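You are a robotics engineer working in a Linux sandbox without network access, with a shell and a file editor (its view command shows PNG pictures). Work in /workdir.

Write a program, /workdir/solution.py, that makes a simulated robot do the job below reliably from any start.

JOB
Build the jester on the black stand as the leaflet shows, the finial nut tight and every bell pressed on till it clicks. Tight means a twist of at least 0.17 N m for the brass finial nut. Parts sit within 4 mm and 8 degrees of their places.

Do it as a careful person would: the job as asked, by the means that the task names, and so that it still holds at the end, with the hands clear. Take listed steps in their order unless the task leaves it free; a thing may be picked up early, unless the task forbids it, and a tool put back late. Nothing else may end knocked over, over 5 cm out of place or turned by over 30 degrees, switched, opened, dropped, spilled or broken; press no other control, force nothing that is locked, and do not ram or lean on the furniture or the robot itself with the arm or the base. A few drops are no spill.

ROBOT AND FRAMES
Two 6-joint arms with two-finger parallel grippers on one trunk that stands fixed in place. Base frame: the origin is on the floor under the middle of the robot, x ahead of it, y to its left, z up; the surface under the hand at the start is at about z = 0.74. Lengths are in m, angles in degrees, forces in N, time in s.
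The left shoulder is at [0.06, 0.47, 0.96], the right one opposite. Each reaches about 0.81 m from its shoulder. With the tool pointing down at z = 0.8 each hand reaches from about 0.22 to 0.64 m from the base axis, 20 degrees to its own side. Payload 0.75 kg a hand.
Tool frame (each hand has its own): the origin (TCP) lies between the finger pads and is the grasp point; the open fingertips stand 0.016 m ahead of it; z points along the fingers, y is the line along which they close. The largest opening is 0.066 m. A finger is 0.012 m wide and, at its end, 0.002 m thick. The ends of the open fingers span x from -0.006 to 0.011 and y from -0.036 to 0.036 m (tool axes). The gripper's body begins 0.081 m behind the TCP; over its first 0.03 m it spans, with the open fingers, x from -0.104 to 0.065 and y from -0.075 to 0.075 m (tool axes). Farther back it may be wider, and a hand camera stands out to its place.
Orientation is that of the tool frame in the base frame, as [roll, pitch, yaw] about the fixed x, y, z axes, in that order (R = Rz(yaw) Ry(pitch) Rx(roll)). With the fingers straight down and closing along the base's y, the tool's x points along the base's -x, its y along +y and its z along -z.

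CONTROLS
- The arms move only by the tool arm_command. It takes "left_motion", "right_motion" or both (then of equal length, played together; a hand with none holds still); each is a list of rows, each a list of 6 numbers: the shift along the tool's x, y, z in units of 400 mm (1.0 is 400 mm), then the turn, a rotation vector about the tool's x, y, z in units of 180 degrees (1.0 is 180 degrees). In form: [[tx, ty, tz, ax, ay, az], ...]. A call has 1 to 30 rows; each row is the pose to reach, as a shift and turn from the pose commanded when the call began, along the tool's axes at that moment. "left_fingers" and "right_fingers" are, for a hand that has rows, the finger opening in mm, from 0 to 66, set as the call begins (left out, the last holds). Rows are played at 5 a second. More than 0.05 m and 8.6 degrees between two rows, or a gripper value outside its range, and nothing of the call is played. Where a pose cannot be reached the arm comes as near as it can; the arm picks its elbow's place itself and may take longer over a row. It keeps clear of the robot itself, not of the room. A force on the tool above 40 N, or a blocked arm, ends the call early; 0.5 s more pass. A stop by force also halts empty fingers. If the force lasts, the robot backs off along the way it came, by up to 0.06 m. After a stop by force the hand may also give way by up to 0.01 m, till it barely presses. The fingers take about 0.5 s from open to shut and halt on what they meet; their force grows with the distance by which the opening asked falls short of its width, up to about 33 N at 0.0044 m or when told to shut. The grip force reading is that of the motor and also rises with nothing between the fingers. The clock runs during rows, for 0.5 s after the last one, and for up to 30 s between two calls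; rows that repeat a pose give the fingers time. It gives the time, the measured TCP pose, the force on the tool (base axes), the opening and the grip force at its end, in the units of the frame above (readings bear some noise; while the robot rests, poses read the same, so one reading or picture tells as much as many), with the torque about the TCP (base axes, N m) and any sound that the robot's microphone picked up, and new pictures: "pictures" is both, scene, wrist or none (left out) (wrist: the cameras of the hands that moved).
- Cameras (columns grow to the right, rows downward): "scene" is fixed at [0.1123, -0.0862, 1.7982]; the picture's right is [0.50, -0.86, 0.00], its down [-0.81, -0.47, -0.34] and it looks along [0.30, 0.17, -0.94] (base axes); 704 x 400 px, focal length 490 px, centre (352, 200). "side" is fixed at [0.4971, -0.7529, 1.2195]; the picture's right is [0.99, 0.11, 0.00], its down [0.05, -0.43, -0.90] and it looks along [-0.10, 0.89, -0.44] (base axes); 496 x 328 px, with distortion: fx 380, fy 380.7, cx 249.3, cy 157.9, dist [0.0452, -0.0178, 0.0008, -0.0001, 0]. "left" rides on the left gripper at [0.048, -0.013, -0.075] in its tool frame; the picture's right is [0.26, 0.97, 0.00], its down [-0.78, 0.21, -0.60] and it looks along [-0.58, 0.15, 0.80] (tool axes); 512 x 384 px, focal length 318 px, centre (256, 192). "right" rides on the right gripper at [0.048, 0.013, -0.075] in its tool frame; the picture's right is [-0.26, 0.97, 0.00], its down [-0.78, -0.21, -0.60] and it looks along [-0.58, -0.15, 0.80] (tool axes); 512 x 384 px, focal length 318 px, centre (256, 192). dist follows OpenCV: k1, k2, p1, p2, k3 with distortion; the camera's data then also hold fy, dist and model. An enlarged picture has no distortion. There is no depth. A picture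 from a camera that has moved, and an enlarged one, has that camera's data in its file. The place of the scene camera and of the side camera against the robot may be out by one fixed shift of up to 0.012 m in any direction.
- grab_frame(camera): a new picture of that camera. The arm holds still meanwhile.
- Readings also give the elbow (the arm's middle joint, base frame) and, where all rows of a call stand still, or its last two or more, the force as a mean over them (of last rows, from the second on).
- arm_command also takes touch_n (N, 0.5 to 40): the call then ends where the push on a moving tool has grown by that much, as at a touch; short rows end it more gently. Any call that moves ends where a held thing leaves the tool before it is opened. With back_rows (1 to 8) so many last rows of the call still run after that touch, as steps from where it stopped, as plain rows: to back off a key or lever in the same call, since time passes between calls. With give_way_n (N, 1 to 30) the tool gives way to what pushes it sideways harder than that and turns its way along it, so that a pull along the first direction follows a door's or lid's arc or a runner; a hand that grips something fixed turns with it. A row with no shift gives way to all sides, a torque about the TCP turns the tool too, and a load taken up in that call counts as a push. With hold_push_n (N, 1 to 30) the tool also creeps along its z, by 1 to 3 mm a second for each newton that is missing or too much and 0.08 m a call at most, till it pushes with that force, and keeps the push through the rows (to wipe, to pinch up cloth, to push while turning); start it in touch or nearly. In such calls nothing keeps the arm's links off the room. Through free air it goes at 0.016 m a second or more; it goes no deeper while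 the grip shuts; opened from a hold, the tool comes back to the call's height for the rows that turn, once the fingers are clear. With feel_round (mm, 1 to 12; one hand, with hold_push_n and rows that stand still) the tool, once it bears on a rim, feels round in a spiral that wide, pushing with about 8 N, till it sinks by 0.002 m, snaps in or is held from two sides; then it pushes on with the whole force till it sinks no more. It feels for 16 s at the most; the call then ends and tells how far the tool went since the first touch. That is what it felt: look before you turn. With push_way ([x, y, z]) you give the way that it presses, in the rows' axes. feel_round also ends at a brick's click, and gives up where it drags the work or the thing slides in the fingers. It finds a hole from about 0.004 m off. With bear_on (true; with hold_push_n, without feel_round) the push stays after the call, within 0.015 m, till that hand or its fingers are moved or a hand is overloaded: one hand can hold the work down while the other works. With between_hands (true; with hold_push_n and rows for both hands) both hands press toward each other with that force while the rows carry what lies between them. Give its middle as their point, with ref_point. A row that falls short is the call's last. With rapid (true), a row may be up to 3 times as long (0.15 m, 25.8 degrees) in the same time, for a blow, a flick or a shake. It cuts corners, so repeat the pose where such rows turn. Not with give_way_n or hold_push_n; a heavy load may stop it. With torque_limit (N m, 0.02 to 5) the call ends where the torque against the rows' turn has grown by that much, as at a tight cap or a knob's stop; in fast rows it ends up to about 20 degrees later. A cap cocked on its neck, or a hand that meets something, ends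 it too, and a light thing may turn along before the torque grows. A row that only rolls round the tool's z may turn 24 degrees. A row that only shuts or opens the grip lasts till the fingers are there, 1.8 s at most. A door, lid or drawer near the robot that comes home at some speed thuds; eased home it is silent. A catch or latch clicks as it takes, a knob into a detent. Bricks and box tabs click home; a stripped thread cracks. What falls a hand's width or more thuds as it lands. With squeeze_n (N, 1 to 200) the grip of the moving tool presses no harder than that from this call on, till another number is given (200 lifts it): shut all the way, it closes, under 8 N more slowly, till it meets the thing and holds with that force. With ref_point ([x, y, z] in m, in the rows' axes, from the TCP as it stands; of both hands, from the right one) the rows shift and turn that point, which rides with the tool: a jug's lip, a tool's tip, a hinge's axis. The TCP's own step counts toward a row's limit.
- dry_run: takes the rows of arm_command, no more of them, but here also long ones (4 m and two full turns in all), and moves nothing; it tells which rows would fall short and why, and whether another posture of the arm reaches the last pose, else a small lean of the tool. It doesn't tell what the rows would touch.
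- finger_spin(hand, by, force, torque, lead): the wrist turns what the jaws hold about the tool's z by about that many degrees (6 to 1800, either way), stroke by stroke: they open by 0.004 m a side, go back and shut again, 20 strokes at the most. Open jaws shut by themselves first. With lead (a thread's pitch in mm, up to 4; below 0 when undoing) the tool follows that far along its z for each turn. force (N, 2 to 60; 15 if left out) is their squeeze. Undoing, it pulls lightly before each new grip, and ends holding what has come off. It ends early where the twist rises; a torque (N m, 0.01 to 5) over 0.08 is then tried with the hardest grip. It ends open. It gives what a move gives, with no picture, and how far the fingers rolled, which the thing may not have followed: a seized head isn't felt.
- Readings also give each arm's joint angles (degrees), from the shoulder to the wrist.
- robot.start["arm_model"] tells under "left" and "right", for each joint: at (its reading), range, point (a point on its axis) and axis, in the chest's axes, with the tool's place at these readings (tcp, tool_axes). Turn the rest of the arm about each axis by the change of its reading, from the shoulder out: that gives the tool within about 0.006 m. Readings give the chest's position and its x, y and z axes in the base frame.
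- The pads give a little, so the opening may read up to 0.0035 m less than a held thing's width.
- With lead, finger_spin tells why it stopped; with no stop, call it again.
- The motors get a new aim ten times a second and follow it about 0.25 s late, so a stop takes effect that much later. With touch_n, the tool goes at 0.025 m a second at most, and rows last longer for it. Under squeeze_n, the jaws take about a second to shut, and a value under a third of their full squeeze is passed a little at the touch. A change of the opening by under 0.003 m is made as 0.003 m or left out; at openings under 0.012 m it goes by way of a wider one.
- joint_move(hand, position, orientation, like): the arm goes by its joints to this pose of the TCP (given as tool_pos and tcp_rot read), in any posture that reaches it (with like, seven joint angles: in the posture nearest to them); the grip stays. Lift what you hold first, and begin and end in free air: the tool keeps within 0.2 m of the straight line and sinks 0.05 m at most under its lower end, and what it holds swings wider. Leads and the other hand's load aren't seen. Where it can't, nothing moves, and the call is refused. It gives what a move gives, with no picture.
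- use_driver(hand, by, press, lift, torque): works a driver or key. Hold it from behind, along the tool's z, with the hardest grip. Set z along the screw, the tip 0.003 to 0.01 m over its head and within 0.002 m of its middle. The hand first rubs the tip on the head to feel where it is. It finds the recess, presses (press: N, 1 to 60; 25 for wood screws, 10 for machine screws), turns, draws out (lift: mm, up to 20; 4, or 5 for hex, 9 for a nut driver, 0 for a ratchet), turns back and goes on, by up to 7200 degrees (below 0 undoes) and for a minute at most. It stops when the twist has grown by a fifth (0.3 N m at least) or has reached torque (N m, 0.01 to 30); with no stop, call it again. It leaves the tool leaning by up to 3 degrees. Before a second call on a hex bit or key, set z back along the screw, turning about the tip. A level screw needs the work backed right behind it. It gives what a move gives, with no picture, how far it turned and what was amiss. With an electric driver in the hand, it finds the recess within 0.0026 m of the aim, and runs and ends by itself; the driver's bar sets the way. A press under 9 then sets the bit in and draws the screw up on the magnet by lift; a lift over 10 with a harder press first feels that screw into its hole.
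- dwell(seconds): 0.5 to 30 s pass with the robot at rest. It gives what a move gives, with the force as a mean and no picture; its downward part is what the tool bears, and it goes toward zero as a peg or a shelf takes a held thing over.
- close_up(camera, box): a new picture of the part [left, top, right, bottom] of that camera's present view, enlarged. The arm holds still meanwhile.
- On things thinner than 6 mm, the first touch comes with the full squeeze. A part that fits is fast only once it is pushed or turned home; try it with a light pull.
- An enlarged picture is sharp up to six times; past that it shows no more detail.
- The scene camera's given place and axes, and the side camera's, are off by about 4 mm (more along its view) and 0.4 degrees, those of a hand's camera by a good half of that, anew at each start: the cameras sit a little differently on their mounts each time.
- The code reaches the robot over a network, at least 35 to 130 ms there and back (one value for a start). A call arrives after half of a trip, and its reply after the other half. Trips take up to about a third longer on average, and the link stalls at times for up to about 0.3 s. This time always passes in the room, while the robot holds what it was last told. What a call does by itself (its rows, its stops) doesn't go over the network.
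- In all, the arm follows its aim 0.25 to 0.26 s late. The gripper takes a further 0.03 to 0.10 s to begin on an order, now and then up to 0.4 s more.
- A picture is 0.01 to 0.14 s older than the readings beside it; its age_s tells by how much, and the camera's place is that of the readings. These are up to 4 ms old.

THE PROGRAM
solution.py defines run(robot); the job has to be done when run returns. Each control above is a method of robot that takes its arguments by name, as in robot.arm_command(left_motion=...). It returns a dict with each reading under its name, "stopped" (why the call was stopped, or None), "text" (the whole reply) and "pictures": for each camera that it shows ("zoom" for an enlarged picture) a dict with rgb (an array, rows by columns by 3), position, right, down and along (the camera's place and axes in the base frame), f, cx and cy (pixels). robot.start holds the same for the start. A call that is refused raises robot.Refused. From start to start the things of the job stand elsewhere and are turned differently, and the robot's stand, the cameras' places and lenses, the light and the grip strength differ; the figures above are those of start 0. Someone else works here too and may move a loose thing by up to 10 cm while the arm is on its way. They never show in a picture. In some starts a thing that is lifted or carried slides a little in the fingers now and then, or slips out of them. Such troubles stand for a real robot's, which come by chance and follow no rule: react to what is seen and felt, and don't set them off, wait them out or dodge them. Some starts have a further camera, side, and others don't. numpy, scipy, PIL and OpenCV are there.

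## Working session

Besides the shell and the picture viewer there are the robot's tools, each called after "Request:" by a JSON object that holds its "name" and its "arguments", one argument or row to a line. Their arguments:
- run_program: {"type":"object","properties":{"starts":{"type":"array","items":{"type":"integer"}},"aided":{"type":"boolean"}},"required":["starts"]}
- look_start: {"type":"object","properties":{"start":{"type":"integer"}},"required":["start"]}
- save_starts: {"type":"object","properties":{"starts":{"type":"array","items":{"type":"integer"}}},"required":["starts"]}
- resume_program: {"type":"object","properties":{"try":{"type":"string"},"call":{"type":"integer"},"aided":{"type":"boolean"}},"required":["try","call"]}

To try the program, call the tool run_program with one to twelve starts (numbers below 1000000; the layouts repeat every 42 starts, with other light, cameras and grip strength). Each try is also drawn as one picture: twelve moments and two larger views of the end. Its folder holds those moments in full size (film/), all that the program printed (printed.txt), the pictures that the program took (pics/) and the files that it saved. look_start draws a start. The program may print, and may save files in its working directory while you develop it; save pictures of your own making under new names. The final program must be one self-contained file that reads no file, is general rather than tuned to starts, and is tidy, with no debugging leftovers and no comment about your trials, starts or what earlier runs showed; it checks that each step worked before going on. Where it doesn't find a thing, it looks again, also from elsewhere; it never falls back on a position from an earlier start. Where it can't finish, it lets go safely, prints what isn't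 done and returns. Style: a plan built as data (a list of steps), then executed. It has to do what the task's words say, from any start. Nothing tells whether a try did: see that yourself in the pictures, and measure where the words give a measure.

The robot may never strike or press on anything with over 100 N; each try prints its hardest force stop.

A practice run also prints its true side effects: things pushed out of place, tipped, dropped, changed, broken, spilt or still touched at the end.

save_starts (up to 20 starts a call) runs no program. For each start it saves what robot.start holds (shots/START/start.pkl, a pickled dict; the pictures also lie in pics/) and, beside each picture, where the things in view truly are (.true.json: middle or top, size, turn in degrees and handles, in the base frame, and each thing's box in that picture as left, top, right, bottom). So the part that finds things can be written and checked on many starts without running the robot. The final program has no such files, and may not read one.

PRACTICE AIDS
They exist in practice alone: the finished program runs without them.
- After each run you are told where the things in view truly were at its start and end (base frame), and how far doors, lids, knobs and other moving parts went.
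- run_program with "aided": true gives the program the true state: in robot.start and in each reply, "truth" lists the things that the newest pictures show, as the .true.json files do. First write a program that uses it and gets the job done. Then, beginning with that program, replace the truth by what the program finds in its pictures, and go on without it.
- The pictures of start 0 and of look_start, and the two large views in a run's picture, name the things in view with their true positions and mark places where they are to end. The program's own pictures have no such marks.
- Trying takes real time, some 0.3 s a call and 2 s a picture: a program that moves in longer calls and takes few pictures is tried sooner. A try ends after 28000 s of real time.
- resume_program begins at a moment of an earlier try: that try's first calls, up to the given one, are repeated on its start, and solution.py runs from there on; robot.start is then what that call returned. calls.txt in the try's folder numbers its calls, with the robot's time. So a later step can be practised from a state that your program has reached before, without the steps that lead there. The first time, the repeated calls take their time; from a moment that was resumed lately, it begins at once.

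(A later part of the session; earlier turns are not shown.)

```bash
cd /workdir && sed -n 1,315p src/b_shapes.py | grep -n "HORN_PIN\|CROWN_HOLE\|PIN_LENGTH\|RUFF_PINS\|TENON" ; sed -n 195,315p src/b_shapes.py; cat q21.py
```

```text
102:    return loft([(2.3, z), (2.3, z + 3.2), (1.2, z + PIN_LENGTH), (0.01, z + PIN_LENGTH)], ANY, 12, (x, y))
108:    return Shape(plate, *dots(39), *[pin(*at) for at in RUFF_PINS])
126:    return Shape(band, *[loft(hole, [RED, DARK], 8, at) for at in ring_of(CROWN_HOLE[0], 4)])
157:    tenon = loft([(0.01, -TENON), (square(5.6), -TENON), (square(8.1), 3 - TENON), (square(8.1), 0)], WOOD, 8)
159:             for x, radius, low, high in ((0, 8.4, 0, 3.45), (HORN_PIN[0], 5.45, 58.5, HORN_PIN[2]))]
160:    return Shape((rings * MM, paint), tenon, *bands, pin(*HORN_PIN), grain=1.5 * MM)
198:PIN_LENGTH = 4.8
199:TENON = 18.3
200:RUFF_PINS = np.c_[ring_of(57, 4, 45 * DEG), [4] * 4]
201:CROWN_HOLE = np.array([22, 0, 22])
202:HORN_PIN = np.array([38.85, 0, 60.2])


POST_TOP = 156
PIN_LENGTH = 4.8
TENON = 18.3
RUFF_PINS = np.c_[ring_of(57, 4, 45 * DEG), [4] * 4]
CROWN_HOLE = np.array([22, 0, 22])
HORN_PIN = np.array([38.85, 0, 60.2])
FINGERS = {side: finger_shape([side]) for side in (1, -1)}
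OPEN = finger_shape((1, -1), 66.4)
FINGERTIP = np.array([3.3, 0, 16]) * MM
PALM = Shape(bar([(-101, -19, 27, -76, 76), (-74, -19, 27, -76, 76)]),
             bar([(-94, 27, 66, -26, 26), (-72, 42, 62, -26, 26)]),
             bar([(-136, -39, 14, -18, 18), (-86, -39, 14, -18, 18)]),
             bar([(-140, -80, -39, -22, 22), (-120, -108, -39, -22, 22), (-96, -98, -90, -22, 22)]),
             loft([(1, -235), (38, -225), (38, -136), (1, -136)], DARK, 8), grain=12 * MM)
HAND = np.r_[finger_shape((1, -1), 16).skin, finger_shape((1, -1), 30).skin, PALM.skin]
FOREARM = Shape(bar([(-30, -20, 290, -35, 35), (30, -20, 290, -35, 35)]), grain=25 * MM)


# ---------------------------------------------------------------- kinds of things and how they are held

@dataclass
class Grasps:
    """Tool frames in a thing's own, each with the width held, the opening for going round it, and a cost."""
    frame: np.ndarray
    width: np.ndarray
    opening: np.ndarray
    cost: np.ndarray

    def __getitem__(self, which):
        return Grasps(self.frame[which], self.width[which], self.opening[which], self.cost[which])


@dataclass(eq=False)
class Kind:
    """clarity: the share of its edges that a good close picture shows; lean: how far it may lie tilted;
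    makeshifts: grasps that only serve to get it out of an awkward place."""
    name: str
    shape: Shape
    paint: int
    symmetry: int
    clarity: float
    lean: int = 0
    grasps: Grasps = None
    makeshifts: Grasps = None


@dataclass(eq=False)
class Thing:
    """host: the thing on which it has been fitted; lay: its pose when it was last picked up."""
    kind: Kind
    pose: np.ndarray
    host: 'Thing' = None
    lay: np.ndarray = None
    tries: int = 0

    @property
    def body(self):
        return self.kind.shape, self.pose

    @property
    def middle(self):
        return carry(self.pose, self.kind.shape.middle)


def round_grasps(width, height, floor, headings=range(0, 360, 15), lean_cost=2.5):
    """Grasps across a round body at a height, the fingertips staying above the floor (mm); then those from the side."""
    steep = np.array([62, 80, 100, 125, 150])
    heading, pitch = lattice(headings, np.r_[np.arange(-52.5, 53, 7.5), steep, -steep]).T * DEG
    from_above = abs(pitch) < 1
    beyond = np.minimum((height - floor - 5 * abs(np.sin(pitch))) / np.cos(pitch), height - floor)
    beyond = np.where(from_above, beyond, 0.6 * (height - floor)) * MM
    frames = shift(height * MM * Z) @ tool_axes(heading, pitch) @ shift(beyond[:, None] * Z - FINGERTIP)
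    widths = np.full(len(frames), width * MM)
    costs = np.where(from_above, lean_cost * (pitch - 0.1) ** 2, 8 * abs(pitch))
    grasps = Grasps(frames, widths, np.minimum(widths + 10 * MM, FULLY_OPEN), costs)
    return grasps[from_above], grasps[~from_above]


def horn_grasps(places, skews, depths, slack):
    """Across the horn at places along it, so many degrees askew, the fingertips so many mm past its middle."""
    line, _, girths = horn_line(np.linspace(0, 8, 31))
    line, girths = np.r_[line, np.outer([-3, -7, -11, -15], Z)], np.r_[girths, [4.7] * 4]
    roll, pitch, flip = lattice(range(0, 360, 12), range(-60, 61, 10), [0, 180]).T * DEG
    found = []
    for u, skew, depth in itertools.product(places, skews, depths):
        (middle,), (way,), (radius,) = horn_line([u]) if u > 0 else ([-11 * Z], [Z], [4.1])
        tips = (axes(way, Y, np.cross(way, Y), middle * MM) @ turn(X, roll) @ tool_axes(skew * DEG, pitch, flip)
                @ shift((depth - 2.5 * abs(np.sin(pitch)))[:, None] * MM * Z))
        x, y, z = np.moveaxis(carry(inverse(tips), line * MM), -1, 0) / MM
        outside = np.hypot(np.maximum(z, 0), np.maximum(abs(x) - 5 + 0.3 * np.minimum(z, 0), 0))
        bulge = abs(y) + np.sqrt(np.maximum(girths ** 2 - outside ** 2, 0)) + 0.1 * np.minimum(z + 5, 0)
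        excess = np.maximum(np.where(outside < girths, bulge, 0).max(1) - radius, 0)
        costs = pitch ** 2 + 0.5 * excess + 0.08 * (u - 2.8) ** 2 + ((5 - depth) / 3) ** 2
        columns = tips @ shift(-FINGERTIP), 0 * costs + 2 * MM * radius, 2 * MM * (radius + excess + slack), costs
        found.append([column[excess < 1.3 + 0.2 * abs(skew)] for column in columns])
    return Grasps(*map(np.concatenate, zip(*found)))


HORN_GRASPS = (horn_grasps(np.arange(0.8, 6.1, 0.75), [0], [5], 4),
               horn_grasps([-1, 0.7, 1.6, 2.5, 3.4, 4.3, 5.2, 6.1, 7], [-36, -18, 0, 18, 36], [3, 0.5], 2.2))
ROUND = 24
CLEAR_OF_NOSE = [*range(0, 91, 15), *range(180, 271, 15)]
LEAFLET = Kind('leaflet', leaflet_shape(), WHITE, 1, 0.6)
RACK = Kind('rack', rack_shape(), WOOD, 2, 0.7)
STAND = Kind('stand', stand_shape(), DARK, 4, 0.62)
RUFF = Kind('ruff', ruff_shape(), PURPLE, 4, 0.36, 5, *round_grasps(30, 11, 5.5))
FRILL = Kind('frill', frill_shape(), YELLOW, 4, 0.55, 10, *round_grasps(26, 9.5, 5.2))
HEAD = Kind('head', head_shape(), WHITE, 1, 0.6, 120, *round_grasps(55.6, 31, 20, CLEAR_OF_NOSE))
CROWN = Kind('crown', crown_shape(), RED, 4, 0.4, 10, *round_grasps(59.6, 12, 4))
NUT = Kind('nut', nut_shape(), YELLOW, ROUND, 0.52, 150, *round_grasps(25, 9, 3))
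SILVER_BELL = Kind('silver bell', bell_shape(9.5, 12.15, SILVER), SILVER, ROUND, 0.46, 180,
                   *round_grasps(19, 12.2, 5.5, lean_cost=6))
GOLD_BELL = Kind('gold bell', bell_shape(8.5, 11.3, YELLOW), YELLOW, ROUND, 0.5, 180,
                 *round_grasps(17, 11.3, 5, lean_cost=6))
RED_HORN = Kind('red horn', horn_shape(RED), RED, 1, 0.6, 150, *HORN_GRASPS)
GREEN_HORN = Kind('green horn', horn_shape(GREEN), GREEN, 1, 0.52, 150, *HORN_GRASPS)
HORNS, BELLS = (RED_HORN, GREEN_HORN), (SILVER_BELL, GOLD_BELL)
SLIT_BELLS = {SILVER_BELL: bell_shape(9.5, 12.15, SILVER, (0, 90)), GOLD_BELL: bell_shape(8.5, 11.3, YELLOW, (0, 90))}
STOCK = [RACK, LEAFLET, STAND, RUFF, FRILL, CROWN, HEAD, *HORNS * 2, NUT] + [GOLD_BELL] * 4 + [SILVER_BELL] * 4
from lib import *
import re
rows=[]
for d in sorted(sum((glob.glob(p) for p in sys.argv[2:]),[])):
    cks=sorted(glob.glob(d+'/ck_*.pkl'))
    B=ck(cks[-1]); Q={}
    for l in open(d+'/arms.txt'):
        m=re.match(r'(\d+) (\w) q \[(.*?)\]',l)
        if m: Q[int(m[1])]=(B.arms[m[2]=='r'],np.array(m[3].split(),float)*DEG)
    L=open(d+'/log.txt').read().split('\n'); cur=None; kind=''; heard=False; nth=0
    def flush(res):
        global cur,nth
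        if cur and kind==sys.argv[1]: rows.append((abs(cur['y']),'%-7s %5d n%d %s y.in %5.2f z.in %5.2f yz %5.2f xz %5.2f h %.1f miss %.1f last %s pitch %s roll %.0f'%(d[5:].replace('start',''),cur['n'],nth,res,cur['y'],cur['z'],cur['yz'],cur['xz'],bear[2],norm(bear[:2]),cur['t'][-1],' '.join('%.0f'%p for p in cur['p']),cur['roll']))); nth+=1
        cur=None
    for l in L:
        if ' FIT ' in l: flush('fail '); kind=l.split()[2]; nth=0
        m=re.search(r'push \[(.*?)\] \[(.*?)\]',l)
        if 'heard' in l and 'snap' in l: heard=True; continue
        if m:
            F,mv=[np.array(g.split(),float) for g in m.groups()]
            if not cur:
                n=int(l.split()[0]); a,q=Q[n]; T=a.chain.tool(q); r=np.r_[F[:2],0]/(norm(F[:2])+1e-9)
                cur=dict(m=0,t=[],r=r,y=T[:3,1]@r,z=T[:3,2]@r,yz=T[2,1],xz=T[2,0],n=n,p=[],roll=0,s=np.sign(T[:3,1]@np.cross(Z,r)))
            cur['m']=cur['m']+mv; cur['t'].append('%.0f:(%.1f %.1f)'%(-F[2],cur['m']@cur['r'],cur['m'][2]))
            if heard: flush('click')
        if cur and 'grip1' in l: g=np.array(re.search(r'\[(.*?)\]',l)[1].split(),float); cur['p'].append(g[4]*cur['s']); cur['roll']+=g[3]
        heard=False
        if '  bearings' in l: flush('fail '); bear=np.array(re.search(r'\[(.*?)\]',l)[1].split(),float)
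for _,r in sorted(rows): print(r)
```

```bash
cd /workdir && python3 q21.py gold 'runs/040*' | tail -80
```

```text
040_58   1995 n0 click y.in  0.01 z.in -0.22 yz  0.00 xz -0.22 h -0.0 miss 0.5 last 13:(0.7 -1.7) pitch 0 roll 0
040_84   1898 n0 fail  y.in -0.03 z.in  0.17 yz -0.00 xz -0.17 h 1.1 miss 0.4 last 17:(-2.5 -15.8) pitch 2 1 1 3 -10 0 roll 2
040_84   1684 n0 click y.in  0.04 z.in -0.35 yz  0.00 xz -0.35 h 0.6 miss 0.6 last 10:(0.6 -1.7) pitch  roll 0
040_59   2977 n1 fail  y.in  0.05 z.in  0.65 yz -0.00 xz -0.65 h 1.5 miss 0.2 last 10:(-0.8 -3.8) pitch 10 -4 roll -2
040_59   2966 n0 fail  y.in  0.05 z.in  0.54 yz  0.04 xz -0.53 h 1.6 miss 0.3 last 16:(-0.4 -6.9) pitch 4 0 2 1 roll 1
040_59   2217 n0 fail  y.in -0.06 z.in  0.31 yz -0.02 xz -0.31 h 1.2 miss 0.4 last 19:(-0.7 -16.3) pitch 4 5 1 8 -23 roll 4
040_59   2630 n0 fail  y.in -0.06 z.in  0.55 yz -0.03 xz -0.55 h 1.4 miss 0.4 last 16:(-0.9 -7.0) pitch 1 2 2 -0 roll -0
040_59   2641 n1 fail  y.in -0.10 z.in  0.67 yz -0.03 xz -0.67 h 2.8 miss 0.4 last 10:(-0.3 -4.3) pitch 10 -5 roll -1
040_59   2312 n0 fail  y.in -0.10 z.in  0.55 yz -0.01 xz -0.55 h 1.4 miss 0.5 last 13:(-0.6 -4.5) pitch 5 1 -0 roll -1
040_59   2333 n1 fail  y.in -0.10 z.in  0.65 yz -0.02 xz -0.65 h 1.3 miss 0.3 last 13:(-0.6 -4.8) pitch 7 -3 3 roll -0
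040_47   1727 n0 fail  y.in -0.11 z.in  0.18 yz -0.00 xz -0.18 h 1.5 miss 0.3 last 19:(-1.2 -15.6) pitch 4 3 -0 -6 -1 roll -0
040_59   2357 n2 fail  y.in -0.12 z.in  0.70 yz -0.03 xz -0.70 h 1.4 miss 0.3 last 13:(-0.7 -4.7) pitch 7 -4 0 roll -2
040_58   2152 n0 click y.in -0.15 z.in  0.74 yz -0.01 xz -0.74 h 1.3 miss 0.4 last 10:(-0.3 -2.7) pitch  roll 0
040_59   2868 n0 fail  y.in -0.16 z.in  0.54 yz -0.00 xz -0.55 h 1.5 miss 0.4 last 13:(-1.2 -6.4) pitch 14 -12 3 roll 1
040_59   2877 n1 fail  y.in -0.21 z.in  0.57 yz  0.01 xz -0.59 h 1.2 miss 0.2 last 16:(-1.2 -6.6) pitch 2 -2 6 -1 roll 1
040_59   2128 n0 fail  y.in -0.24 z.in  0.64 yz -0.02 xz -0.65 h 1.5 miss 0.4 last 16:(-1.9 -10.2) pitch 2 0 6 -6 roll 2
040_47   1818 n0 click y.in -0.24 z.in  0.17 yz -0.03 xz -0.17 h 1.0 miss 0.5 last 19:(-1.2 -17.0) pitch 2 -0 3 roll 0
040_84   1561 n0 fail  y.in  0.25 z.in -0.35 yz  0.02 xz -0.36 h 0.9 miss 0.1 last 16:(1.0 -6.8) pitch 1 3 -3 2 roll 0
040_47   1667 n1 click y.in -0.28 z.in  0.60 yz -0.01 xz -0.62 h 1.7 miss 0.1 last 13:(-1.3 -4.4) pitch 6 roll -0
040_59   2441 n0 fail  y.in -0.28 z.in  0.54 yz -0.04 xz -0.56 h 1.5 miss 0.3 last 16:(-1.1 -9.9) pitch 6 3 -7 0 roll -1
040_59   2769 n0 fail  y.in -0.30 z.in  0.30 yz -0.03 xz -0.31 h 1.2 miss 0.4 last 19:(-0.4 -18.7) pitch 4 2 2 21 -37 roll -11
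040_84   2114 n0 fail  y.in -0.31 z.in  0.53 yz -0.00 xz -0.55 h 1.5 miss 0.2 last 16:(-3.3 -7.8) pitch 5 1 -6 -0 roll 0
040_59   2532 n0 fail  y.in -0.31 z.in  0.15 yz -0.06 xz -0.14 h 0.5 miss 0.1 last 16:(0.2 -8.3) pitch 6 -0 -2 1 roll -0
040_47   1658 n0 fail  y.in -0.33 z.in  0.48 yz -0.00 xz -0.51 h 1.0 miss 0.4 last 13:(-0.5 -6.4) pitch 5 1 -0 roll 0
040_84   2137 n1 fail  y.in -0.33 z.in  0.53 yz  0.01 xz -0.56 h 1.7 miss 0.3 last 19:(-4.1 -15.2) pitch 5 -4 0 6 10 roll -0
040_61   1609 n0 click y.in  0.42 z.in  0.37 yz  0.02 xz -0.40 h 1.2 miss 0.3 last 13:(-1.5 -5.4) pitch 0 roll -0
040_48   1433 n0 click y.in  0.45 z.in  0.27 yz  0.03 xz -0.29 h 1.0 miss 0.5 last 16:(-1.1 -3.4) pitch 0 1 roll -0
040_58   2208 n0 click y.in -0.46 z.in  0.16 yz  0.00 xz -0.18 h 0.6 miss 0.6 last 13:(0.7 -2.0) pitch 1 roll 0
040_84   2239 n0 click y.in -0.50 z.in  0.14 yz -0.00 xz -0.16 h 0.8 miss 0.5 last 17:(-2.0 -15.7) pitch 2 1 0 3 roll -1
040_51   1706 n0 click y.in  0.52 z.in  0.26 yz  0.04 xz -0.29 h 1.2 miss 0.4 last 16:(-0.7 -7.7) pitch 2 2 roll 1
040_59   3008 n2 fail  y.in  0.54 z.in  0.60 yz  0.02 xz -0.70 h 1.4 miss 0.4 last 16:(-0.4 -6.8) pitch 4 2 -5 3 roll 6
040_55   1885 n0 fail  y.in -0.55 z.in  0.36 yz -0.01 xz -0.42 h 1.1 miss 0.5 last 16:(-0.5 -7.4) pitch 3 4 -1 -1 roll -0
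040_55   1915 n1 click y.in -0.55 z.in  0.44 yz -0.02 xz -0.51 h 0.4 miss 1.3 last 13:(-0.5 -3.7) pitch 3 roll -0
040_51   1496 n0 fail  y.in  0.58 z.in  0.44 yz  0.01 xz -0.53 h 1.2 miss 0.3 last 16:(-2.4 -8.9) pitch 3 2 -1 -0 roll 3
040_51   1507 n1 fail  y.in  0.60 z.in  0.50 yz  0.01 xz -0.61 h 2.0 miss 0.6 last 10:(-1.2 -2.0) pitch 4 -0 roll -1
040_51   1589 n0 click y.in  0.61 z.in  0.44 yz  0.03 xz -0.53 h 1.4 miss 0.4 last 10:(-0.9 -2.9) pitch  roll 0
040_55   1792 n0 fail  y.in -0.63 z.in  0.50 yz -0.02 xz -0.63 h 1.3 miss 0.5 last 16:(-1.9 -6.3) pitch 6 6 -5 1 roll -0
040_48   1624 n0 click y.in -0.64 z.in  0.32 yz -0.01 xz -0.42 h 1.1 miss 0.4 last 10:(-0.3 -2.2) pitch  roll 0
040_56   2203 n0 click y.in -0.66 z.in -0.36 yz -0.02 xz -0.50 h 1.2 miss 0.2 last 13:(-0.6 -3.4) pitch -0 roll 0
040_55   1803 n1 fail  y.in -0.68 z.in  0.53 yz -0.01 xz -0.71 h 1.6 miss 0.6 last 16:(-2.2 -6.4) pitch 9 2 -0 -0 roll 2
040_56   2275 n0 click y.in -0.72 z.in  0.29 yz -0.01 xz -0.41 h 1.3 miss 0.7 last 10:(-1.1 -2.3) pitch  roll 0
040_59   1994 n0 fail  y.in  0.72 z.in  0.55 yz -0.00 xz -0.80 h 1.5 miss 0.4 last 19:(0.8 -15.6) pitch 1 1 2 -146 -13 roll 16
040_55   1521 n0 click y.in  0.74 z.in  0.20 yz  0.01 xz -0.29 h 1.1 miss 0.4 last 10:(-1.0 -4.7) pitch  roll 0
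040_59   2678 n2 fail  y.in -0.75 z.in  0.50 yz -0.04 xz -0.72 h 1.4 miss 0.2 last 16:(-0.4 -3.0) pitch 4 -1 1 -0 roll -1
040_55   1580 n0 fail  y.in  0.76 z.in -0.37 yz  0.02 xz -0.58 h 1.2 miss 0.8 last 16:(4.7 -16.2) pitch -0 5 109 27 roll -12
040_55   1659 n0 click y.in  0.77 z.in -0.40 yz  0.02 xz -0.66 h 2.8 miss 0.5 last 13:(0.3 -5.9) pitch 6 roll -2
040_48   1500 n0 click y.in  0.82 z.in -0.32 yz  0.03 xz -0.58 h 1.5 miss 0.3 last 13:(-2.4 -2.2) pitch -1 roll -0
040_61   1551 n0 click y.in  0.82 z.in -0.37 yz  0.04 xz -0.70 h 1.2 miss 0.2 last 13:(-0.3 -9.7) pitch -1 roll -1
040_51   1428 n0 click y.in  0.82 z.in -0.43 yz  0.03 xz -0.79 h 1.2 miss 0.5 last 16:(-0.4 -6.8) pitch -0 2 roll 1
040_61   1665 n0 click y.in -0.84 z.in  0.18 yz -0.03 xz -0.29 h 0.9 miss 0.3 last 13:(-1.0 -4.7) pitch 2 roll 0
040_55   1715 n0 click y.in -0.84 z.in  0.22 yz -0.03 xz -0.37 h 0.8 miss 0.5 last 13:(-1.1 -3.0) pitch -0 roll -1
040_56   2065 n0 fail  y.in  0.86 z.in  0.26 yz  0.09 xz -0.36 h 1.7 miss 0.6 last 16:(-3.5 -9.8) pitch 5 -0 1 -0 roll 4
040_56   2076 n1 click y.in  0.87 z.in  0.31 yz  0.12 xz -0.45 h 2.0 miss 0.7 last 16:(-1.4 -13.2) pitch 3 -0 roll 1
040_51   1650 n0 click y.in -0.91 z.in  0.23 yz -0.02 xz -0.51 h 1.5 miss 0.1 last 10:(-1.3 -2.1) pitch  roll 0
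040_57   1882 n0 click y.in -0.93 z.in -0.09 yz -0.04 xz -0.36 h 0.8 miss 0.3 last 10:(-2.2 -2.8) pitch  roll 0
040_59   1856 n0 click y.in -0.93 z.in -0.16 yz -0.02 xz -0.49 h 0.8 miss 0.4 last 10:(-0.7 -2.3) pitch  roll 0
040_57   1809 n0 click y.in  0.94 z.in  0.22 yz  0.02 xz -0.61 h 1.3 miss 0.5 last 10:(-1.0 -1.3) pitch  roll 0
040_61   1745 n1 click y.in -0.94 z.in  0.27 yz -0.11 xz -0.56 h 1.8 miss 0.4 last 16:(2.1 -11.7) pitch 1 1 roll -1
040_84   1773 n0 click y.in -0.95 z.in -0.08 yz -0.04 xz -0.37 h 0.2 miss 0.9 last 13:(-1.4 -2.7) pitch -0 roll 0
040_59   3116 n0 click y.in -0.95 z.in -0.26 yz -0.01 xz -0.82 h 1.4 miss 0.6 last 13:(-0.8 -2.4) pitch 2 roll 0
040_61   1734 n0 fail  y.in -0.95 z.in  0.17 yz -0.03 xz -0.48 h 1.4 miss 0.7 last 16:(0.9 -6.3) pitch 0 1 -1 -0 roll -2
040_59   1793 n0 click y.in  0.96 z.in  0.19 yz  0.03 xz -0.62 h 1.5 miss 0.3 last 16:(-3.7 -10.7) pitch 1 -0 roll -0
040_58   2085 n0 click y.in -0.96 z.in -0.03 yz -0.03 xz -0.24 h 0.9 miss 0.3 last 13:(-1.9 -2.4) pitch 0 roll 0
040_59   1720 n0 fail  y.in  0.97 z.in  0.18 yz  0.04 xz -0.61 h 1.5 miss 0.3 last 16:(1.8 -15.2) pitch 1 3 -0 42 roll -20
040_48   1560 n0 click y.in -0.97 z.in  0.11 yz -0.02 xz -0.40 h 1.1 miss 0.2 last 13:(-1.7 -2.4) pitch 1 roll -0
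040_47   1529 n0 click y.in  0.98 z.in  0.16 yz  0.04 xz -0.70 h 1.2 miss 0.8 last 16:(-2.4 -8.9) pitch 4 0 roll -4
040_59   1918 n0 click y.in  0.99 z.in  0.09 yz  0.03 xz -0.40 h 1.1 miss 0.3 last 10:(-2.8 -3.2) pitch  roll 0
040_47   1593 n0 click y.in -0.99 z.in  0.01 yz -0.04 xz -0.25 h 0.8 miss 0.4 last 16:(-4.5 -8.4) pitch -1 2 roll -1
040_57   1951 n0 click y.in  1.00 z.in  0.03 yz  0.04 xz -0.24 h 1.0 miss 0.6 last 16:(-1.8 -5.4) pitch 0 0 roll 1
040_84   1837 n0 click y.in  1.00 z.in  0.03 yz  0.02 xz -0.24 h 0.8 miss 0.6 last 10:(-0.2 -1.9) pitch  roll 0
```

```bash
cd /workdir && ls runs | awk -F_ '{print $1}' | uniq -c | tail -12; cat sum.sh; sh sum.sh runs/040* 2>&1 | cut -c1-170 | head -120
```

```text
      1 032
      8 033
      4 034
      2 035
     12 036
     12 037
     12 038
     12 039
     12 040
      1 041
     12 042
     12 043
for d in "$@"; do echo "== $d"; grep "Setb\|END\|Trace\|Error\|Not done\|tight with\|thud\|crack\|left the" $d/log.txt | cut -c1-130; done
== runs/040_start47
 326 Setback: the silver bell is not where it was
1011 The nut is tight with 0.24 N m
1749 Setback: the gold bell does not click
1837 END real 3447 cpu 292
== runs/040_start48
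 872 The nut is tight with 0.26 N m
1637 END real 3159 cpu 244
== runs/040_start51
 922 The nut is tight with 0.18 N m
1196 Setback: the fingers do not get round the green horn
1524 Setback: the gold bell does not click
1723 END real 3409 cpu 251
== runs/040_start55
1024 The nut is tight with 0.23 N m
1592 Setback: the gold bell does not click
1819 Setback: the gold bell does not click
1931 END real 3624 cpu 303
== runs/040_start56
 239 Setback: INJ dropped at tilt 70
 524 Setback: INJ dropped at tilt 70
 794 Setback: INJ dropped at tilt 70
1322 The nut is tight with 0.26 N m
1552 Setback: the green horn is not where it was
1760    >> 1760 stopped in row 4 (left hand): the held thing left the tool; the commanded pose is now the measured one
1760 Setback: the left arm was stopped: stopped in row 4 (left hand): the held thing left the tool; the commanded pose is now the 
1817 Setback: the red horn is not where it was
1884 Setback: the red horn is not where it was
1951 Setback: the red horn is not where it was
2012 Setback: the red horn is not where it was
2131 Setback: INJ dropped at tilt 70
2132    >> 2132 heard: thud
2421 Setback: the gold bell is not where it was
2553 Setback: no gold bell is in sight
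2674 Setback: no gold bell is in sight
2795 Setback: no gold bell is in sight
2916 Setback: no gold bell is in sight
3037 Setback: no gold bell is in sight
3158 Setback: no gold bell is in sight
3158 END real 5737 cpu 374
== runs/040_start57
 158 Setback: INJ dropped at tilt 70
 581 Setback: INJ dropped at tilt 70
 772 Setback: INJ dropped at tilt 70
1259 The nut is tight with 0.20 N m
1608    >> 1608 stopped in row 6 (right hand): the held thing left the tool; the commanded pose is now the measured one
1608 Setback: the right arm was stopped: stopped in row 6 (right hand): the held thing left the tool; the commanded pose is now th
1733 Setback: INJ dropped at tilt 70
1734    >> 1734 heard: thud
2094 Setback: no gold bell is in sight
2233 Setback: no gold bell is in sight
2353 Setback: no gold bell is in sight
2473 Setback: no gold bell is in sight
2593 Setback: no gold bell is in sight
2713 Setback: no gold bell is in sight
2833 Setback: no gold bell is in sight
2953 Setback: no gold bell is in sight
3073 Setback: no gold bell is in sight
3193 Setback: no gold bell is in sight
3313 Setback: no gold bell is in sight
3433 Setback: no gold bell is in sight
3439 Not done: press the gold bells on the horns
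3439 END real 5562 cpu 347
== runs/040_start58
 227 Setback: INJ dropped at tilt 70
 507 Setback: the silver bell is not where it was
 652 Setback: INJ dropped at tilt 70
 907 Setback: INJ dropped at tilt 70
1362 The nut is tight with 0.28 N m
1705 Setback: the fingers do not get round the red horn
1744 Setback: the fingers do not get round the red horn
1918 Setback: INJ dropped at tilt 70
2224 END real 3948 cpu 353
== runs/040_start59
1141 Setback: the nut does not get tight
1239 The nut is tight with 0.27 N m
1726 Setback: the gold bell is not made out in the fingers
2008 Setback: the gold bell does not click
2068 Setback: the fingers do not get round the gold bell
2144 Setback: the gold bell does not click
2235 Setback: the gold bell does not click
2371 Setback: the gold bell does not click
2461 Setback: the gold bell does not click
2558 Setback: the green horn has moved
2698 Setback: the gold bell does not click
2787 Setback: the gold bell does not click
2893 Setback: the gold bell does not click
3028 Setback: the gold bell does not click
3132 END real 5750 cpu 467
== runs/040_start60
 168 Setback: INJ dropped at tilt 70
 580 Setback: INJ dropped at tilt 70
 625 Setback: the head is not where it was
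 697 Setback: the head is not where it was
 768 Setback: the head is not where it was
 844 Setback: the head has moved
 861 Setback: the head has moved
 894 Setback: the head is not where it was
 967 Setback: the head is not where it was
1020 Setback: the head is not where it was
1169 Setback: the head is not where it was
1242 Setback: the head is not where it was
1362 Setback: no head is in sight
1368 Not done: put the head on the post
1368 Not done: put the crown on the post
1368 Not done: set the nut on the thread
1368 Not done: screw the nut tight
1368 Not done: stand the horns in the crown
1368 Not done: press the gold bells on the horns
1368 END real 2086 cpu 256
== runs/040_start61
 113 Setback: the ruff has moved
 126 Setback: the ruff is not where it was
1089 The nut is tight with 0.29 N m
1763 END real 3242 cpu 259
== runs/040_start84
1094 The nut is tight with 0.22 N m
1581 Setback: the gold bell does not click
1923 Setback: the gold bell does not click
2160 Setback: the gold bell does not click
```

```bash
cd /workdir && cat ed.py; sed -n 60,118p src/c_chain.py; cat mock.py | head -150
```

```text
def sub(f,a,b):
    import glob
    f=glob.glob(f'/workdir/src/{f}_*.py')[0] if len(f)==1 else f
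    s=open(f).read(); assert s.count(a)==1,(f,a,s.count(a)); open(f,'w').write(s.replace(a,b))
def cut(f,a,b,new):
    import glob
    f=glob.glob(f'/workdir/src/{f}_*.py')[0] if len(f)==1 else f
    s=open(f).read(); i=s.index(a); j=s.index(b,i) if b else len(s); open(f,'w').write(s[:i]+new+s[j:])
        arms = carry(frames[6], point) - origin(np.array(frames[:6]))
        return np.vstack([np.cross(ways, arms).T, ways.T])

    def read_joints(self, pose):
        """Joint angles at which the motors read this tool pose; elbow up and wrist bent down."""
        wrist = origin(pose) - self.hand * pose[..., :3, 2] - self.shoulder
        far = norm(wrist, axis=-1)
        bend = np.arccos(np.clip((far ** 2 - self.upper ** 2 - self.fore ** 2) / (2 * self.upper * self.fore), -1, 1))
        lean = np.arccos(wrist[..., 2] / far) - np.arctan2(self.fore * np.sin(bend),
                                                           self.upper + self.fore * np.cos(bend))
        waist = azimuth(wrist)
        r = turn(Y, np.pi / 2 - lean - bend) @ turn(Z, -waist) @ pose @ TOOL_AXES.T
        return np.stack([waist, lean - self.crook, bend + self.crook, np.arctan2(r[..., 1, 0], -r[..., 2, 0]),
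                         np.arccos(np.clip(r[..., 0, 0], -1, 1)), np.arctan2(r[..., 0, 1], r[..., 0, 2])], -1)

    def joints(self, pose, rounds=3):
        """Joint angles that truly bring the tool to this pose."""
        q = self.read_joints(pose)
        for _ in range(rounds):
            q = self.read_joints(pose @ inverse(self.tool(q)) @ self.tool(q, true=False))
        return q

    def predict(self, q):
        """The camera's true pose, and how it depends on the errors."""
        frames = self.frames(q)
        camera = frames[6] @ self.lens
        blocks = []
        for f in frames[:6] + [camera]:
            ways = np.broadcast_to(swing(f, np.eye(3)), camera[..., :3, :3].shape)
            blocks.append(np.block([[ways, 0 * ways], [np.cross(ways, origin(camera - f)[..., None, :]), ways]]))
        return camera, np.concatenate(blocks, -2).swapaxes(-1, -2)

    def calibrate(self, sightings):
        """Fits the errors to (joint angles, camera pose seen, its covariance); returns each one's misfit."""
        q, seen, covariances = map(np.array, zip(*sightings))
        weights = np.linalg.inv(covariances + READING_NOISE)
        for wariness in (0, 0, 0.05, 0.05):
            cameras, slopes = self.predict(q)
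            offs = gap(cameras, seen)
            misfits = np.einsum('ni,nij,nj->n', offs, weights, offs)
            weighted = slopes.swapaxes(1, 2) @ weights / (1 + wariness * misfits)[:, None, None]
            self.covariance = np.linalg.inv(np.diag(self.doubt ** -2.) + (weighted @ slopes).sum(0))
            pull = np.einsum('nij,nj->i', weighted, offs) - self.errors.ravel() / self.doubt ** 2
            self.assume(self.errors + (self.covariance @ pull).reshape(7, 6))
        return misfits


READING_NOISE = spread(0.25 * MM, 0.05)


def leeway(q):
    """How far the nearest joint is from its limit."""
    return np.minimum(q - JOINT_LIMITS[0], JOINT_LIMITS[1] - q).min(-1)


def strain(q, grace=0.):
    """How awkward a posture is; infinite where it lies beyond the limits by more than the grace."""
    cost = (42 * DEG / q[..., 2]) ** 5 + (q[..., 3] / 1.6) ** 2 + (q[..., 5] / 2.8) ** 2 + np.exp(-leeway(q) / (12 * DEG))
    return np.where(leeway(q) > -grace, cost, np.inf)
from lib import *
import lib,traceback
G=lib.__dict__
class Mock:
    class Refused(Exception): pass
    def __init__(s,B): s.B=B; s.start=B.robot.start; s.n=0; s.w=.02
    def reply(s):
        s.n+=1; return {'stopped':None}
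    def pic(s,camera,key,box=None):
        s.n+=1; a=s.B.arms[camera=='right']; d=dict(s.start['pictures'][camera]); T=a.chain.tool(a.q,true=False)@a.chain.mount
        d.update(right=T[:3,0],down=T[:3,1],along=T[:3,2],position=T[:3,3]); return {'pictures':{key:d}}
    def grab_frame(s,camera): return s.pic(camera,camera)
    def close_up(s,camera,box): return s.pic(camera,'zoom')
def play(s,aims,opening=None,**o):
    R=s.robot; R.n+=1; aims=s.paced([s.aim]+list(aims),.045,8*DEG); assert np.isfinite(aims).all(); s.aim=aims[-1]; s.q=s.aim-s.lag
    if opening is not None: s.width=min(max(opening,R.w*(opening==0)),.066)
    if s.held: s.held.pose=s.pose@s.grip
    if sys._getframe(2).f_code.co_name=='press_bell' and sys._getframe(2).f_locals['force']>10: s.sounds.add('snap')
Arm.play=play; Arm.take_aim=lambda s:s.robot.reply()
G['fit']=lambda sh,p,*a,**k: Fit(p,np.eye(6),.7,.1)
G['best_fit']=lambda k,ps,*a: Fit(ps[0],np.eye(6),.7,.1)
G['look_alikes']=lambda k,p,*a:[p]
G['locate_on_grid']=lambda *a:None
G['slit_poses']=lambda a,p:[a.pose@a.grip]
def wrap(n,f):
    o=G[n]
    def g(*a,**k): f(*a); return o(*a,**k)
    G[n]=g
def co(B,a,t,g,*x): B.robot.w=g.width-.002; T=t.pose@g.frame; print('\n ',a.side[0],t.kind.name,'lean %.0f'%(np.arccos(-T[2,2])/DEG),end='',flush=True)
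wrap('close_on',co); wrap('set_down',lambda *a:print(' SET DOWN',end='')); wrap('hand_over',lambda *a:print(" PASS",end=""))
_tb=Guide.take_bearings
def tb(s):
    _tb(s)
    if s.height>.01:
        m=carry(s.host.pose,s.place.mouth); v=m-origin(s.arm.pose@s.arm.chain.lens); print(' put lean %.0f'%(np.arccos(-s.arm.pose[2,2])/DEG),end='')
        for q in s.vantages: w=m-origin(s.bench.other(s.arm).chain.predict(q)[0]); print(' witness az %.0f el %.0f d %.2f'%(wrapped(azimuth(v)-azimuth(w))/DEG,np.arcsin(-unit(w)[2])/DEG,norm(w)),end='')
Guide.take_bearings=tb
_t=Turner.turn
def tt(s,a,p):
    r=_t(s,a,p)
    if np.size(a)>1: s.nut.pose=shift(-LEAD*np.ptp(a)*Z)@s.nut.pose
    return .3*(p>5)
Turner.turn=tt
def lk(s): return s.nut.pose[2,3]-s.crown.pose[2,3]-.022,0
Turner.look=lk
def fs(B,p): G['follow_face'](B,p) if 0 else None
G['survey']=G['measure_stand']=lambda B:None
import q5,q6
for k in ('Holds','Meeting','best_grasp'): setattr(q5,k,G[k])
_sd=G['set_down']
def sd(B,a,*x):
    t=a.held; _sd(B,a,*x); print(' at',(t.middle/MM).round(),q5.opts(B,t,x[0].poses,x[0].rise) if x and x[0] and t.kind in HORNS else '',end='')
G['set_down']=sd
_ri=Setback.__init__
def si(s,*a):
    _ri(s,*a); print('\n    [',' < '.join(f'{f.name}:{f.lineno}' for f in traceback.extract_stack()[-2:-8:-1] if f.name!='g'),']',end='')
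Setback.__init__=si
def go(B):
    R=Mock(B); B.robot=R; B.dice=np.random.default_rng(0); B.setbacks=0
    B.sounds=set()
    for a in B.arms: a.robot=R; a.sounds=B.sounds
    if os.environ.get('TIP'):
        for t in B.things:
            if t.kind in BELLS: t.pose=shift(np.r_[t.middle[:2],MAT_Z+.0095])@turn(Z,B.dice.random()*6.28)@turn(X,float(os.environ['TIP'])*DEG)@shift(-t.kind.shape.middle)
    G['Bench']=type('B',(),{'__new__':lambda c,r:B,'park':Bench.park}); t0=time.time(); G['run'](R); print('\ncalls',R.n,'%.0fs'%(time.time()-t0)); G['Bench']=Bench
if __name__=='__main__':
    for f in sys.argv[1:]: print('=====',f); go(ck(f))
```

```bash
cd /workdir && grep -n "rock 7 " -B3 -A12 runs/043_start87/log.txt | tail -60 | cut -c1-150; cat exp/thumb.py | head -60
```

```text
1366-2490     rock 8 lean [-3.5 0.0] at [4.3 1.0 -2.8] F [9.7 -2.5 6.6] y [-0.3 -0.9 -0.0] 
1367-2491     rock 8 lean [-1.8 -3.0] at [3.9 -0.1 -2.2] F [-7.2 4.1 6.8] y [-0.3 -0.9 -0.0] 
1368-2492     rock 8 lean [1.7 -3.0] at [3.2 -2.9 -2.4] F [-7.6 2.3 6.2] y [-0.3 -0.9 -0.0] 
1369-2493     rock 8 lean [3.5 -0.0] at [3.9 -2.3 -2.6] F [-8.7 3.8 5.8] y [-0.3 -0.9 0.0] 
1370-2494     rock 8 lean [1.8 3.0] at [3.8 -1.1 -2.8] F [9.3 -2.9 6.9] y [-0.3 -0.9 0.1] 
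1371-2495     rock 8 lean [-1.7 3.0] at [4.4 0.4 -2.5] F [9.2 -2.2 6.3] y [-0.3 -0.9 0.0] 
1372-2496     rock 8 lean [0.0 0.0] at [3.7 -0.1 -2.4] F [-7.1 4.0 5.5] y [-0.3 -0.9 0.0] 
1373-2497    grip1 0.50 [0.0 0.0 -0.0 0.2 -0.0 -0.1] w 15.6 #482
1374-2498     press 9.5 [-4.3 3.1 -3.3] F [0.5 -1.8 16.1]
--
1415-2542    take_bearings red horn 0.55 [-1.0 1.3 0.0 1.5 0.4 -1.5] #496
1416-2542    bearings [0.2 -0.2 0.9] slip 0 vantages 1
1417-2543     press 7 [-1.5 0.9 -1.2] F [0.2 -3.2 16.5]
1418:2544     rock 7 lean [0.0 0.0] at [3.9 -0.8 -2.5] F [-9.4 4.3 6.8] y [-0.5 -0.9 0.1] 
1419-2545    grip1 0.52 [0.0 -0.0 -0.0 -0.6 0.1 -0.6] w 15.3 #497
1420-2546     press 8 [-3.4 3.6 -3.1] F [0.8 -3.8 14.6]
1421-2547     rock 8 lean [-1.8 3.0] at [6.3 -2.7 -3.5] F [-10.0 3.5 7.4] y [-0.5 -0.9 0.1] 
1422-2548     rock 8 lean [-3.5 -0.1] at [7.0 -0.3 -3.9] F [7.6 -3.2 6.7] y [-0.5 -0.9 0.0] 
1423-2549     rock 8 lean [-1.7 -3.1] at [6.5 -1.7 -3.8] F [-10.1 3.7 6.9] y [-0.5 -0.9 0.0] 
1424-2550     rock 8 lean [1.8 -3.0] at [6.5 -3.4 -3.7] F [-10.3 2.9 7.4] y [-0.4 -0.9 0.0] 
1425-2551     rock 8 lean [3.5 0.1] at [6.4 -3.8 -3.8] F [-9.9 3.1 6.8] y [-0.4 -0.9 0.1] 
1426-2552     rock 8 lean [1.7 3.1] at [6.7 -3.2 -4.4] F [5.8 -2.7 6.6] y [-0.4 -0.9 0.1] 
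1427-2553     rock 8 lean [-1.8 3.0] at [7.1 -0.9 -4.3] F [8.1 -2.4 8.4] y [-0.5 -0.9 0.1] 
1428-2554     rock 8 lean [0.0 0.0] at [6.6 -0.7 -3.9] F [-8.9 3.7 7.0] y [-0.5 -0.9 0.1] 
1429-2555    grip1 0.52 [-0.0 0.0 -0.0 -0.5 -2.1 -0.7] w 15.3 #498
1430-2556     press 9.5 [-4.5 5.2 -3.3] F [1.3 -2.2 12.6]
--
1471-2605    take_bearings red horn 0.54 [0.1 -0.9 0.3 0.2 -0.5 -2.2] #512
1472-2605    bearings [0.0 -0.3 1.0] slip 1 vantages 1
1473-2606     press 7 [-1.6 0.1 -0.4] F [-0.0 -1.6 13.3]
1474:2607     rock 7 lean [0.0 0.0] at [2.3 -0.6 -1.7] F [-11.2 5.2 5.9] y [-0.7 -0.7 0.0] 
1475-2608    grip1 0.55 [0.0 -0.0 -0.1 0.1 -0.2 -0.0] w 15.3 #513
1476-2609     press 8 [-2.7 2.6 -2.3] F [0.5 -3.3 16.2]
1477-2610     rock 8 lean [-1.8 3.0] at [5.0 -1.8 -2.8] F [-10.4 4.9 7.5] y [-0.7 -0.7 0.1] 
1478-2611     rock 8 lean [-3.5 -0.1] at [5.8 -0.3 -3.5] F [11.1 -2.8 6.8] y [-0.7 -0.7 0.0] 
1479-2612     rock 8 lean [-1.7 -3.1] at [5.4 -0.8 -2.8] F [-10.1 2.9 8.1] y [-0.7 -0.7 0.0] 
1480-2613     rock 8 lean [1.8 -3.0] at [4.6 -3.1 -2.8] F [-9.3 3.6 6.6] y [-0.7 -0.7 0.0] 
1481-2614     rock 8 lean [3.5 0.1] at [5.0 -2.4 -2.7] F [-9.0 3.8 7.3] y [-0.7 -0.7 0.1] 
1482-2615     rock 8 lean [1.7 3.1] at [5.7 -1.9 -3.6] F [8.8 -3.4 6.3] y [-0.7 -0.7 0.1] 
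1483-2616     rock 8 lean [-1.8 3.0] at [5.3 -0.3 -3.6] F [10.5 -3.3 7.2] y [-0.7 -0.7 0.1] 
1484-2617     rock 8 lean [0.0 0.0] at [5.1 -1.1 -3.2] F [-9.1 4.7 7.7] y [-0.7 -0.7 0.1] 
1485-2618    grip1 0.55 [0.0 -0.1 -0.1 0.3 -0.2 0.1] w 15.3 #514
1486-2619     press 9.5 [-4.0 3.7 -2.4] F [0.2 -1.7 12.1]
--
1539-2678    take_bearings red horn 0.68 [0.5 -0.7 0.3 -0.2 0.9 -0.7] #529
1540-2678    bearings [-0.3 1.8 0.3] slip 1 vantages 1
1541-2679     press 7 [-0.9 2.1 -0.5] F [-0.4 -0.5 13.1]
1542:2680     rock 7 lean [0.0 0.0] at [1.6 -0.1 -1.2] F [-9.1 1.9 7.1] y [0.7 -0.7 -0.0] 
1543-2681    grip1 0.60 [-0.0 -0.0 -0.1 -0.0 -0.4 -0.0] w 15.3 #530
1544-2682     press 8 [-1.5 3.0 -0.9] F [-1.9 0.7 11.8]
1545-2683     rock 8 lean [-2.0 2.9] at [3.5 -0.1 -2.3] F [14.5 -1.2 7.6] y [0.7 -0.7 0.0] 
1546-2684     rock 8 lean [-3.5 -0.3] at [3.9 1.2 -2.2] F [14.7 -2.1 6.9] y [0.7 -0.7 0.0] 
1547-2685     rock 8 lean [-1.5 -3.2] at [2.8 0.3 -1.6] F [-9.1 2.0 6.9] y [0.7 -0.7 -0.1] 
1548-2686     rock 8 lean [2.0 -2.9] at [3.4 -1.2 -2.0] F [-9.5 0.9 6.6] y [0.7 -0.7 -0.1] 
1549-2687     rock 8 lean [3.5 0.3] at [3.2 -0.9 -1.8] F [-9.3 1.7 6.4] y [0.7 -0.7 -0.1] 
1550-2688     rock 8 lean [1.5 3.2] at [4.3 0.3 -2.7] F [14.1 -0.9 8.0] y [0.7 -0.7 -0.0] 
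1551-2689     rock 8 lean [-2.0 2.9] at [3.7 1.1 -2.3] F [14.4 -1.4 7.2] y [0.7 -0.7 0.0] 
1552-2690     rock 8 lean [0.0 0.0] at [3.4 0.3 -2.2] F [-10.1 2.2 6.4] y [0.7 -0.7 -0.0] 
1553-2691    grip1 0.60 [-0.0 0.0 0.1 -0.0 0.2 -0.1] w 15.3 #531
1554-2692     press 9.5 [-4.7 4.8 -3.3] F [-1.4 0.4 15.6]
_N=int((re.findall(r'_start(\d+)',os.getcwd())+[-1])[0]); _nb=[0]; _rng=np.random.default_rng(abs(_N))
def thumb_presses(radius, height):
    heading, tilt, roll = lattice(range(0, 360, 20), range(0, 41, 8), range(0, 360, 15)).T * DEG
    half = radius * 0.58
    frames = shift(height * MM * Z) @ tool_axes(heading, tilt, roll) @ shift(-np.sqrt(radius**2 - half**2) * MM * Z - FINGERTIP)
    costs = (frames[:, 2, 0] / 0.15) ** 2 + (frames[:, 2, 1] / 0.4) ** 2
    widths = np.full(len(frames), 2 * half * MM)
    return Grasps(frames, widths, widths, costs)[costs < 8]
PRESSES={SILVER_BELL:thumb_presses(9.5,12.15),GOLD_BELL:thumb_presses(8.5,11.3)}
def pusher(arm,host,point):
    start=arm.pose; pinch=carry(start,point); lever=pinch-origin(host.pose); inward=-unit(lever*[1,1,0]); side=np.cross(Z,inward)
    def push(tag,force,share):
        moved=carry(arm.pose,point)-pinch
        way=share*unit(lever)[2]*ramp(moved@inward,3*MM,.5*MM)*inward-Z
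        tool=frame(np.cross(lever,moved)/dot(lever,lever),pinch+moved*Z)@shift(-pinch)@start
        _ex(arm,arm.chain.joints(tool),point,np.array([force*way]*3)); M=np.array([inward,side,Z])
        print('    X',tag,force,share,_v(M@(carry(arm.pose,point)-pinch)/MM),'F',_v(M@arm.force),'w %.1f'%(arm.width/MM),'CLICK'*arm.clicked)
    return push,inward
def thumb(g,share):
    B,bell,host=g.bench,g.thing,g.host
    g.arm.ease(); let_go(g.arm); bell.pose=g.seat@shift(1.3*MM*Z)
    c,gr,arm=cheapest((*best_grasp(Holds(B,a,bell,PRESSES[bell.kind],bell.pose,.01)),a) for a in B.arms)
    if c==np.inf: raise Setback('no thumb')
    bell.pose=reach_for(B,arm,bell,gr); arm.heard=g.arm.heard; g.arm=arm; o=B.other(arm)
    g.choose_vantages()
    try:
        if g.vantages: B.view(o,g.vantages[0])
    except NoWay: g.vantages=[]
    point=carry(inverse(gr.frame),bell.kind.shape.middle); push,inward=pusher(arm,host,point); T=arm.pose
    print('   THUMB',bell.kind.name,arm.side,'cost %.1f xz %.2f yz %.2f y.in %.2f'%(c,T[2,0],T[2,1],T[:3,1]@inward),_v((carry(inverse(T),bell.middle)-point)/MM),'#%d'%_k[0])
    def snap(name): show(name,[B.shoot(arm,bell.middle,.022)]+[B.shoot(o,bell.middle,.022) for _ in g.vantages[:1]],[])
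    snap('thumb 0')
    for force in range(7,32,3):
        push('thumb',force,share); snap('thumb %d'%force)
        if arm.clicked or arm.width>gr.width+6*MM or norm(origin(arm.pose-T))>.013: break
    arm.ease(); arm.fingers(arm.width+8*MM); arm.glide(backed(arm.pose,.012),2*MM); snap('after')
    if not arm.clicked: raise Setback('thumb failed')
def click_on(g):
    _nb[0]+=1; n=_nb[0]+_N
    for attempt in range(5):
        g.enter()
        if g.arm.clicked: return
        g.take_bearings()
        if norm(g.miss[:2])<(1.3+.4*attempt)*MM and g.slip<10*DEG and not g.is_awry and g.height<g.place.entry+(1+attempt)*MM:
            if g.height>3*MM or g.bench.setbacks>1:
                press_bell(g,13 if g.height>3*MM else 19)
                if g.arm.clicked: return
            else:
                if n%2:
                    push,_=pusher(g.arm,g.host,PINCH)
                    for force in (7,9,11,13):
                        for share in _rng.permutation([-.1,.2,.5,.8]) if g.thing.kind is GOLD_BELL else [.5,.5]:
                            push('held',force,share)
                            if g.arm.clicked: return
                        check_grip(g.bench,g.arm)
                        if g.slip>12*DEG or norm(g.creep)>2.5*MM: break
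                    g.arm.ease(); g.take_bearings()
                if g.height<3*MM and norm(g.miss[:2])<2*MM: return thumb(g,[0,.25,.5][n//2%3])
        g.lift()
        if g.is_awry: break
```

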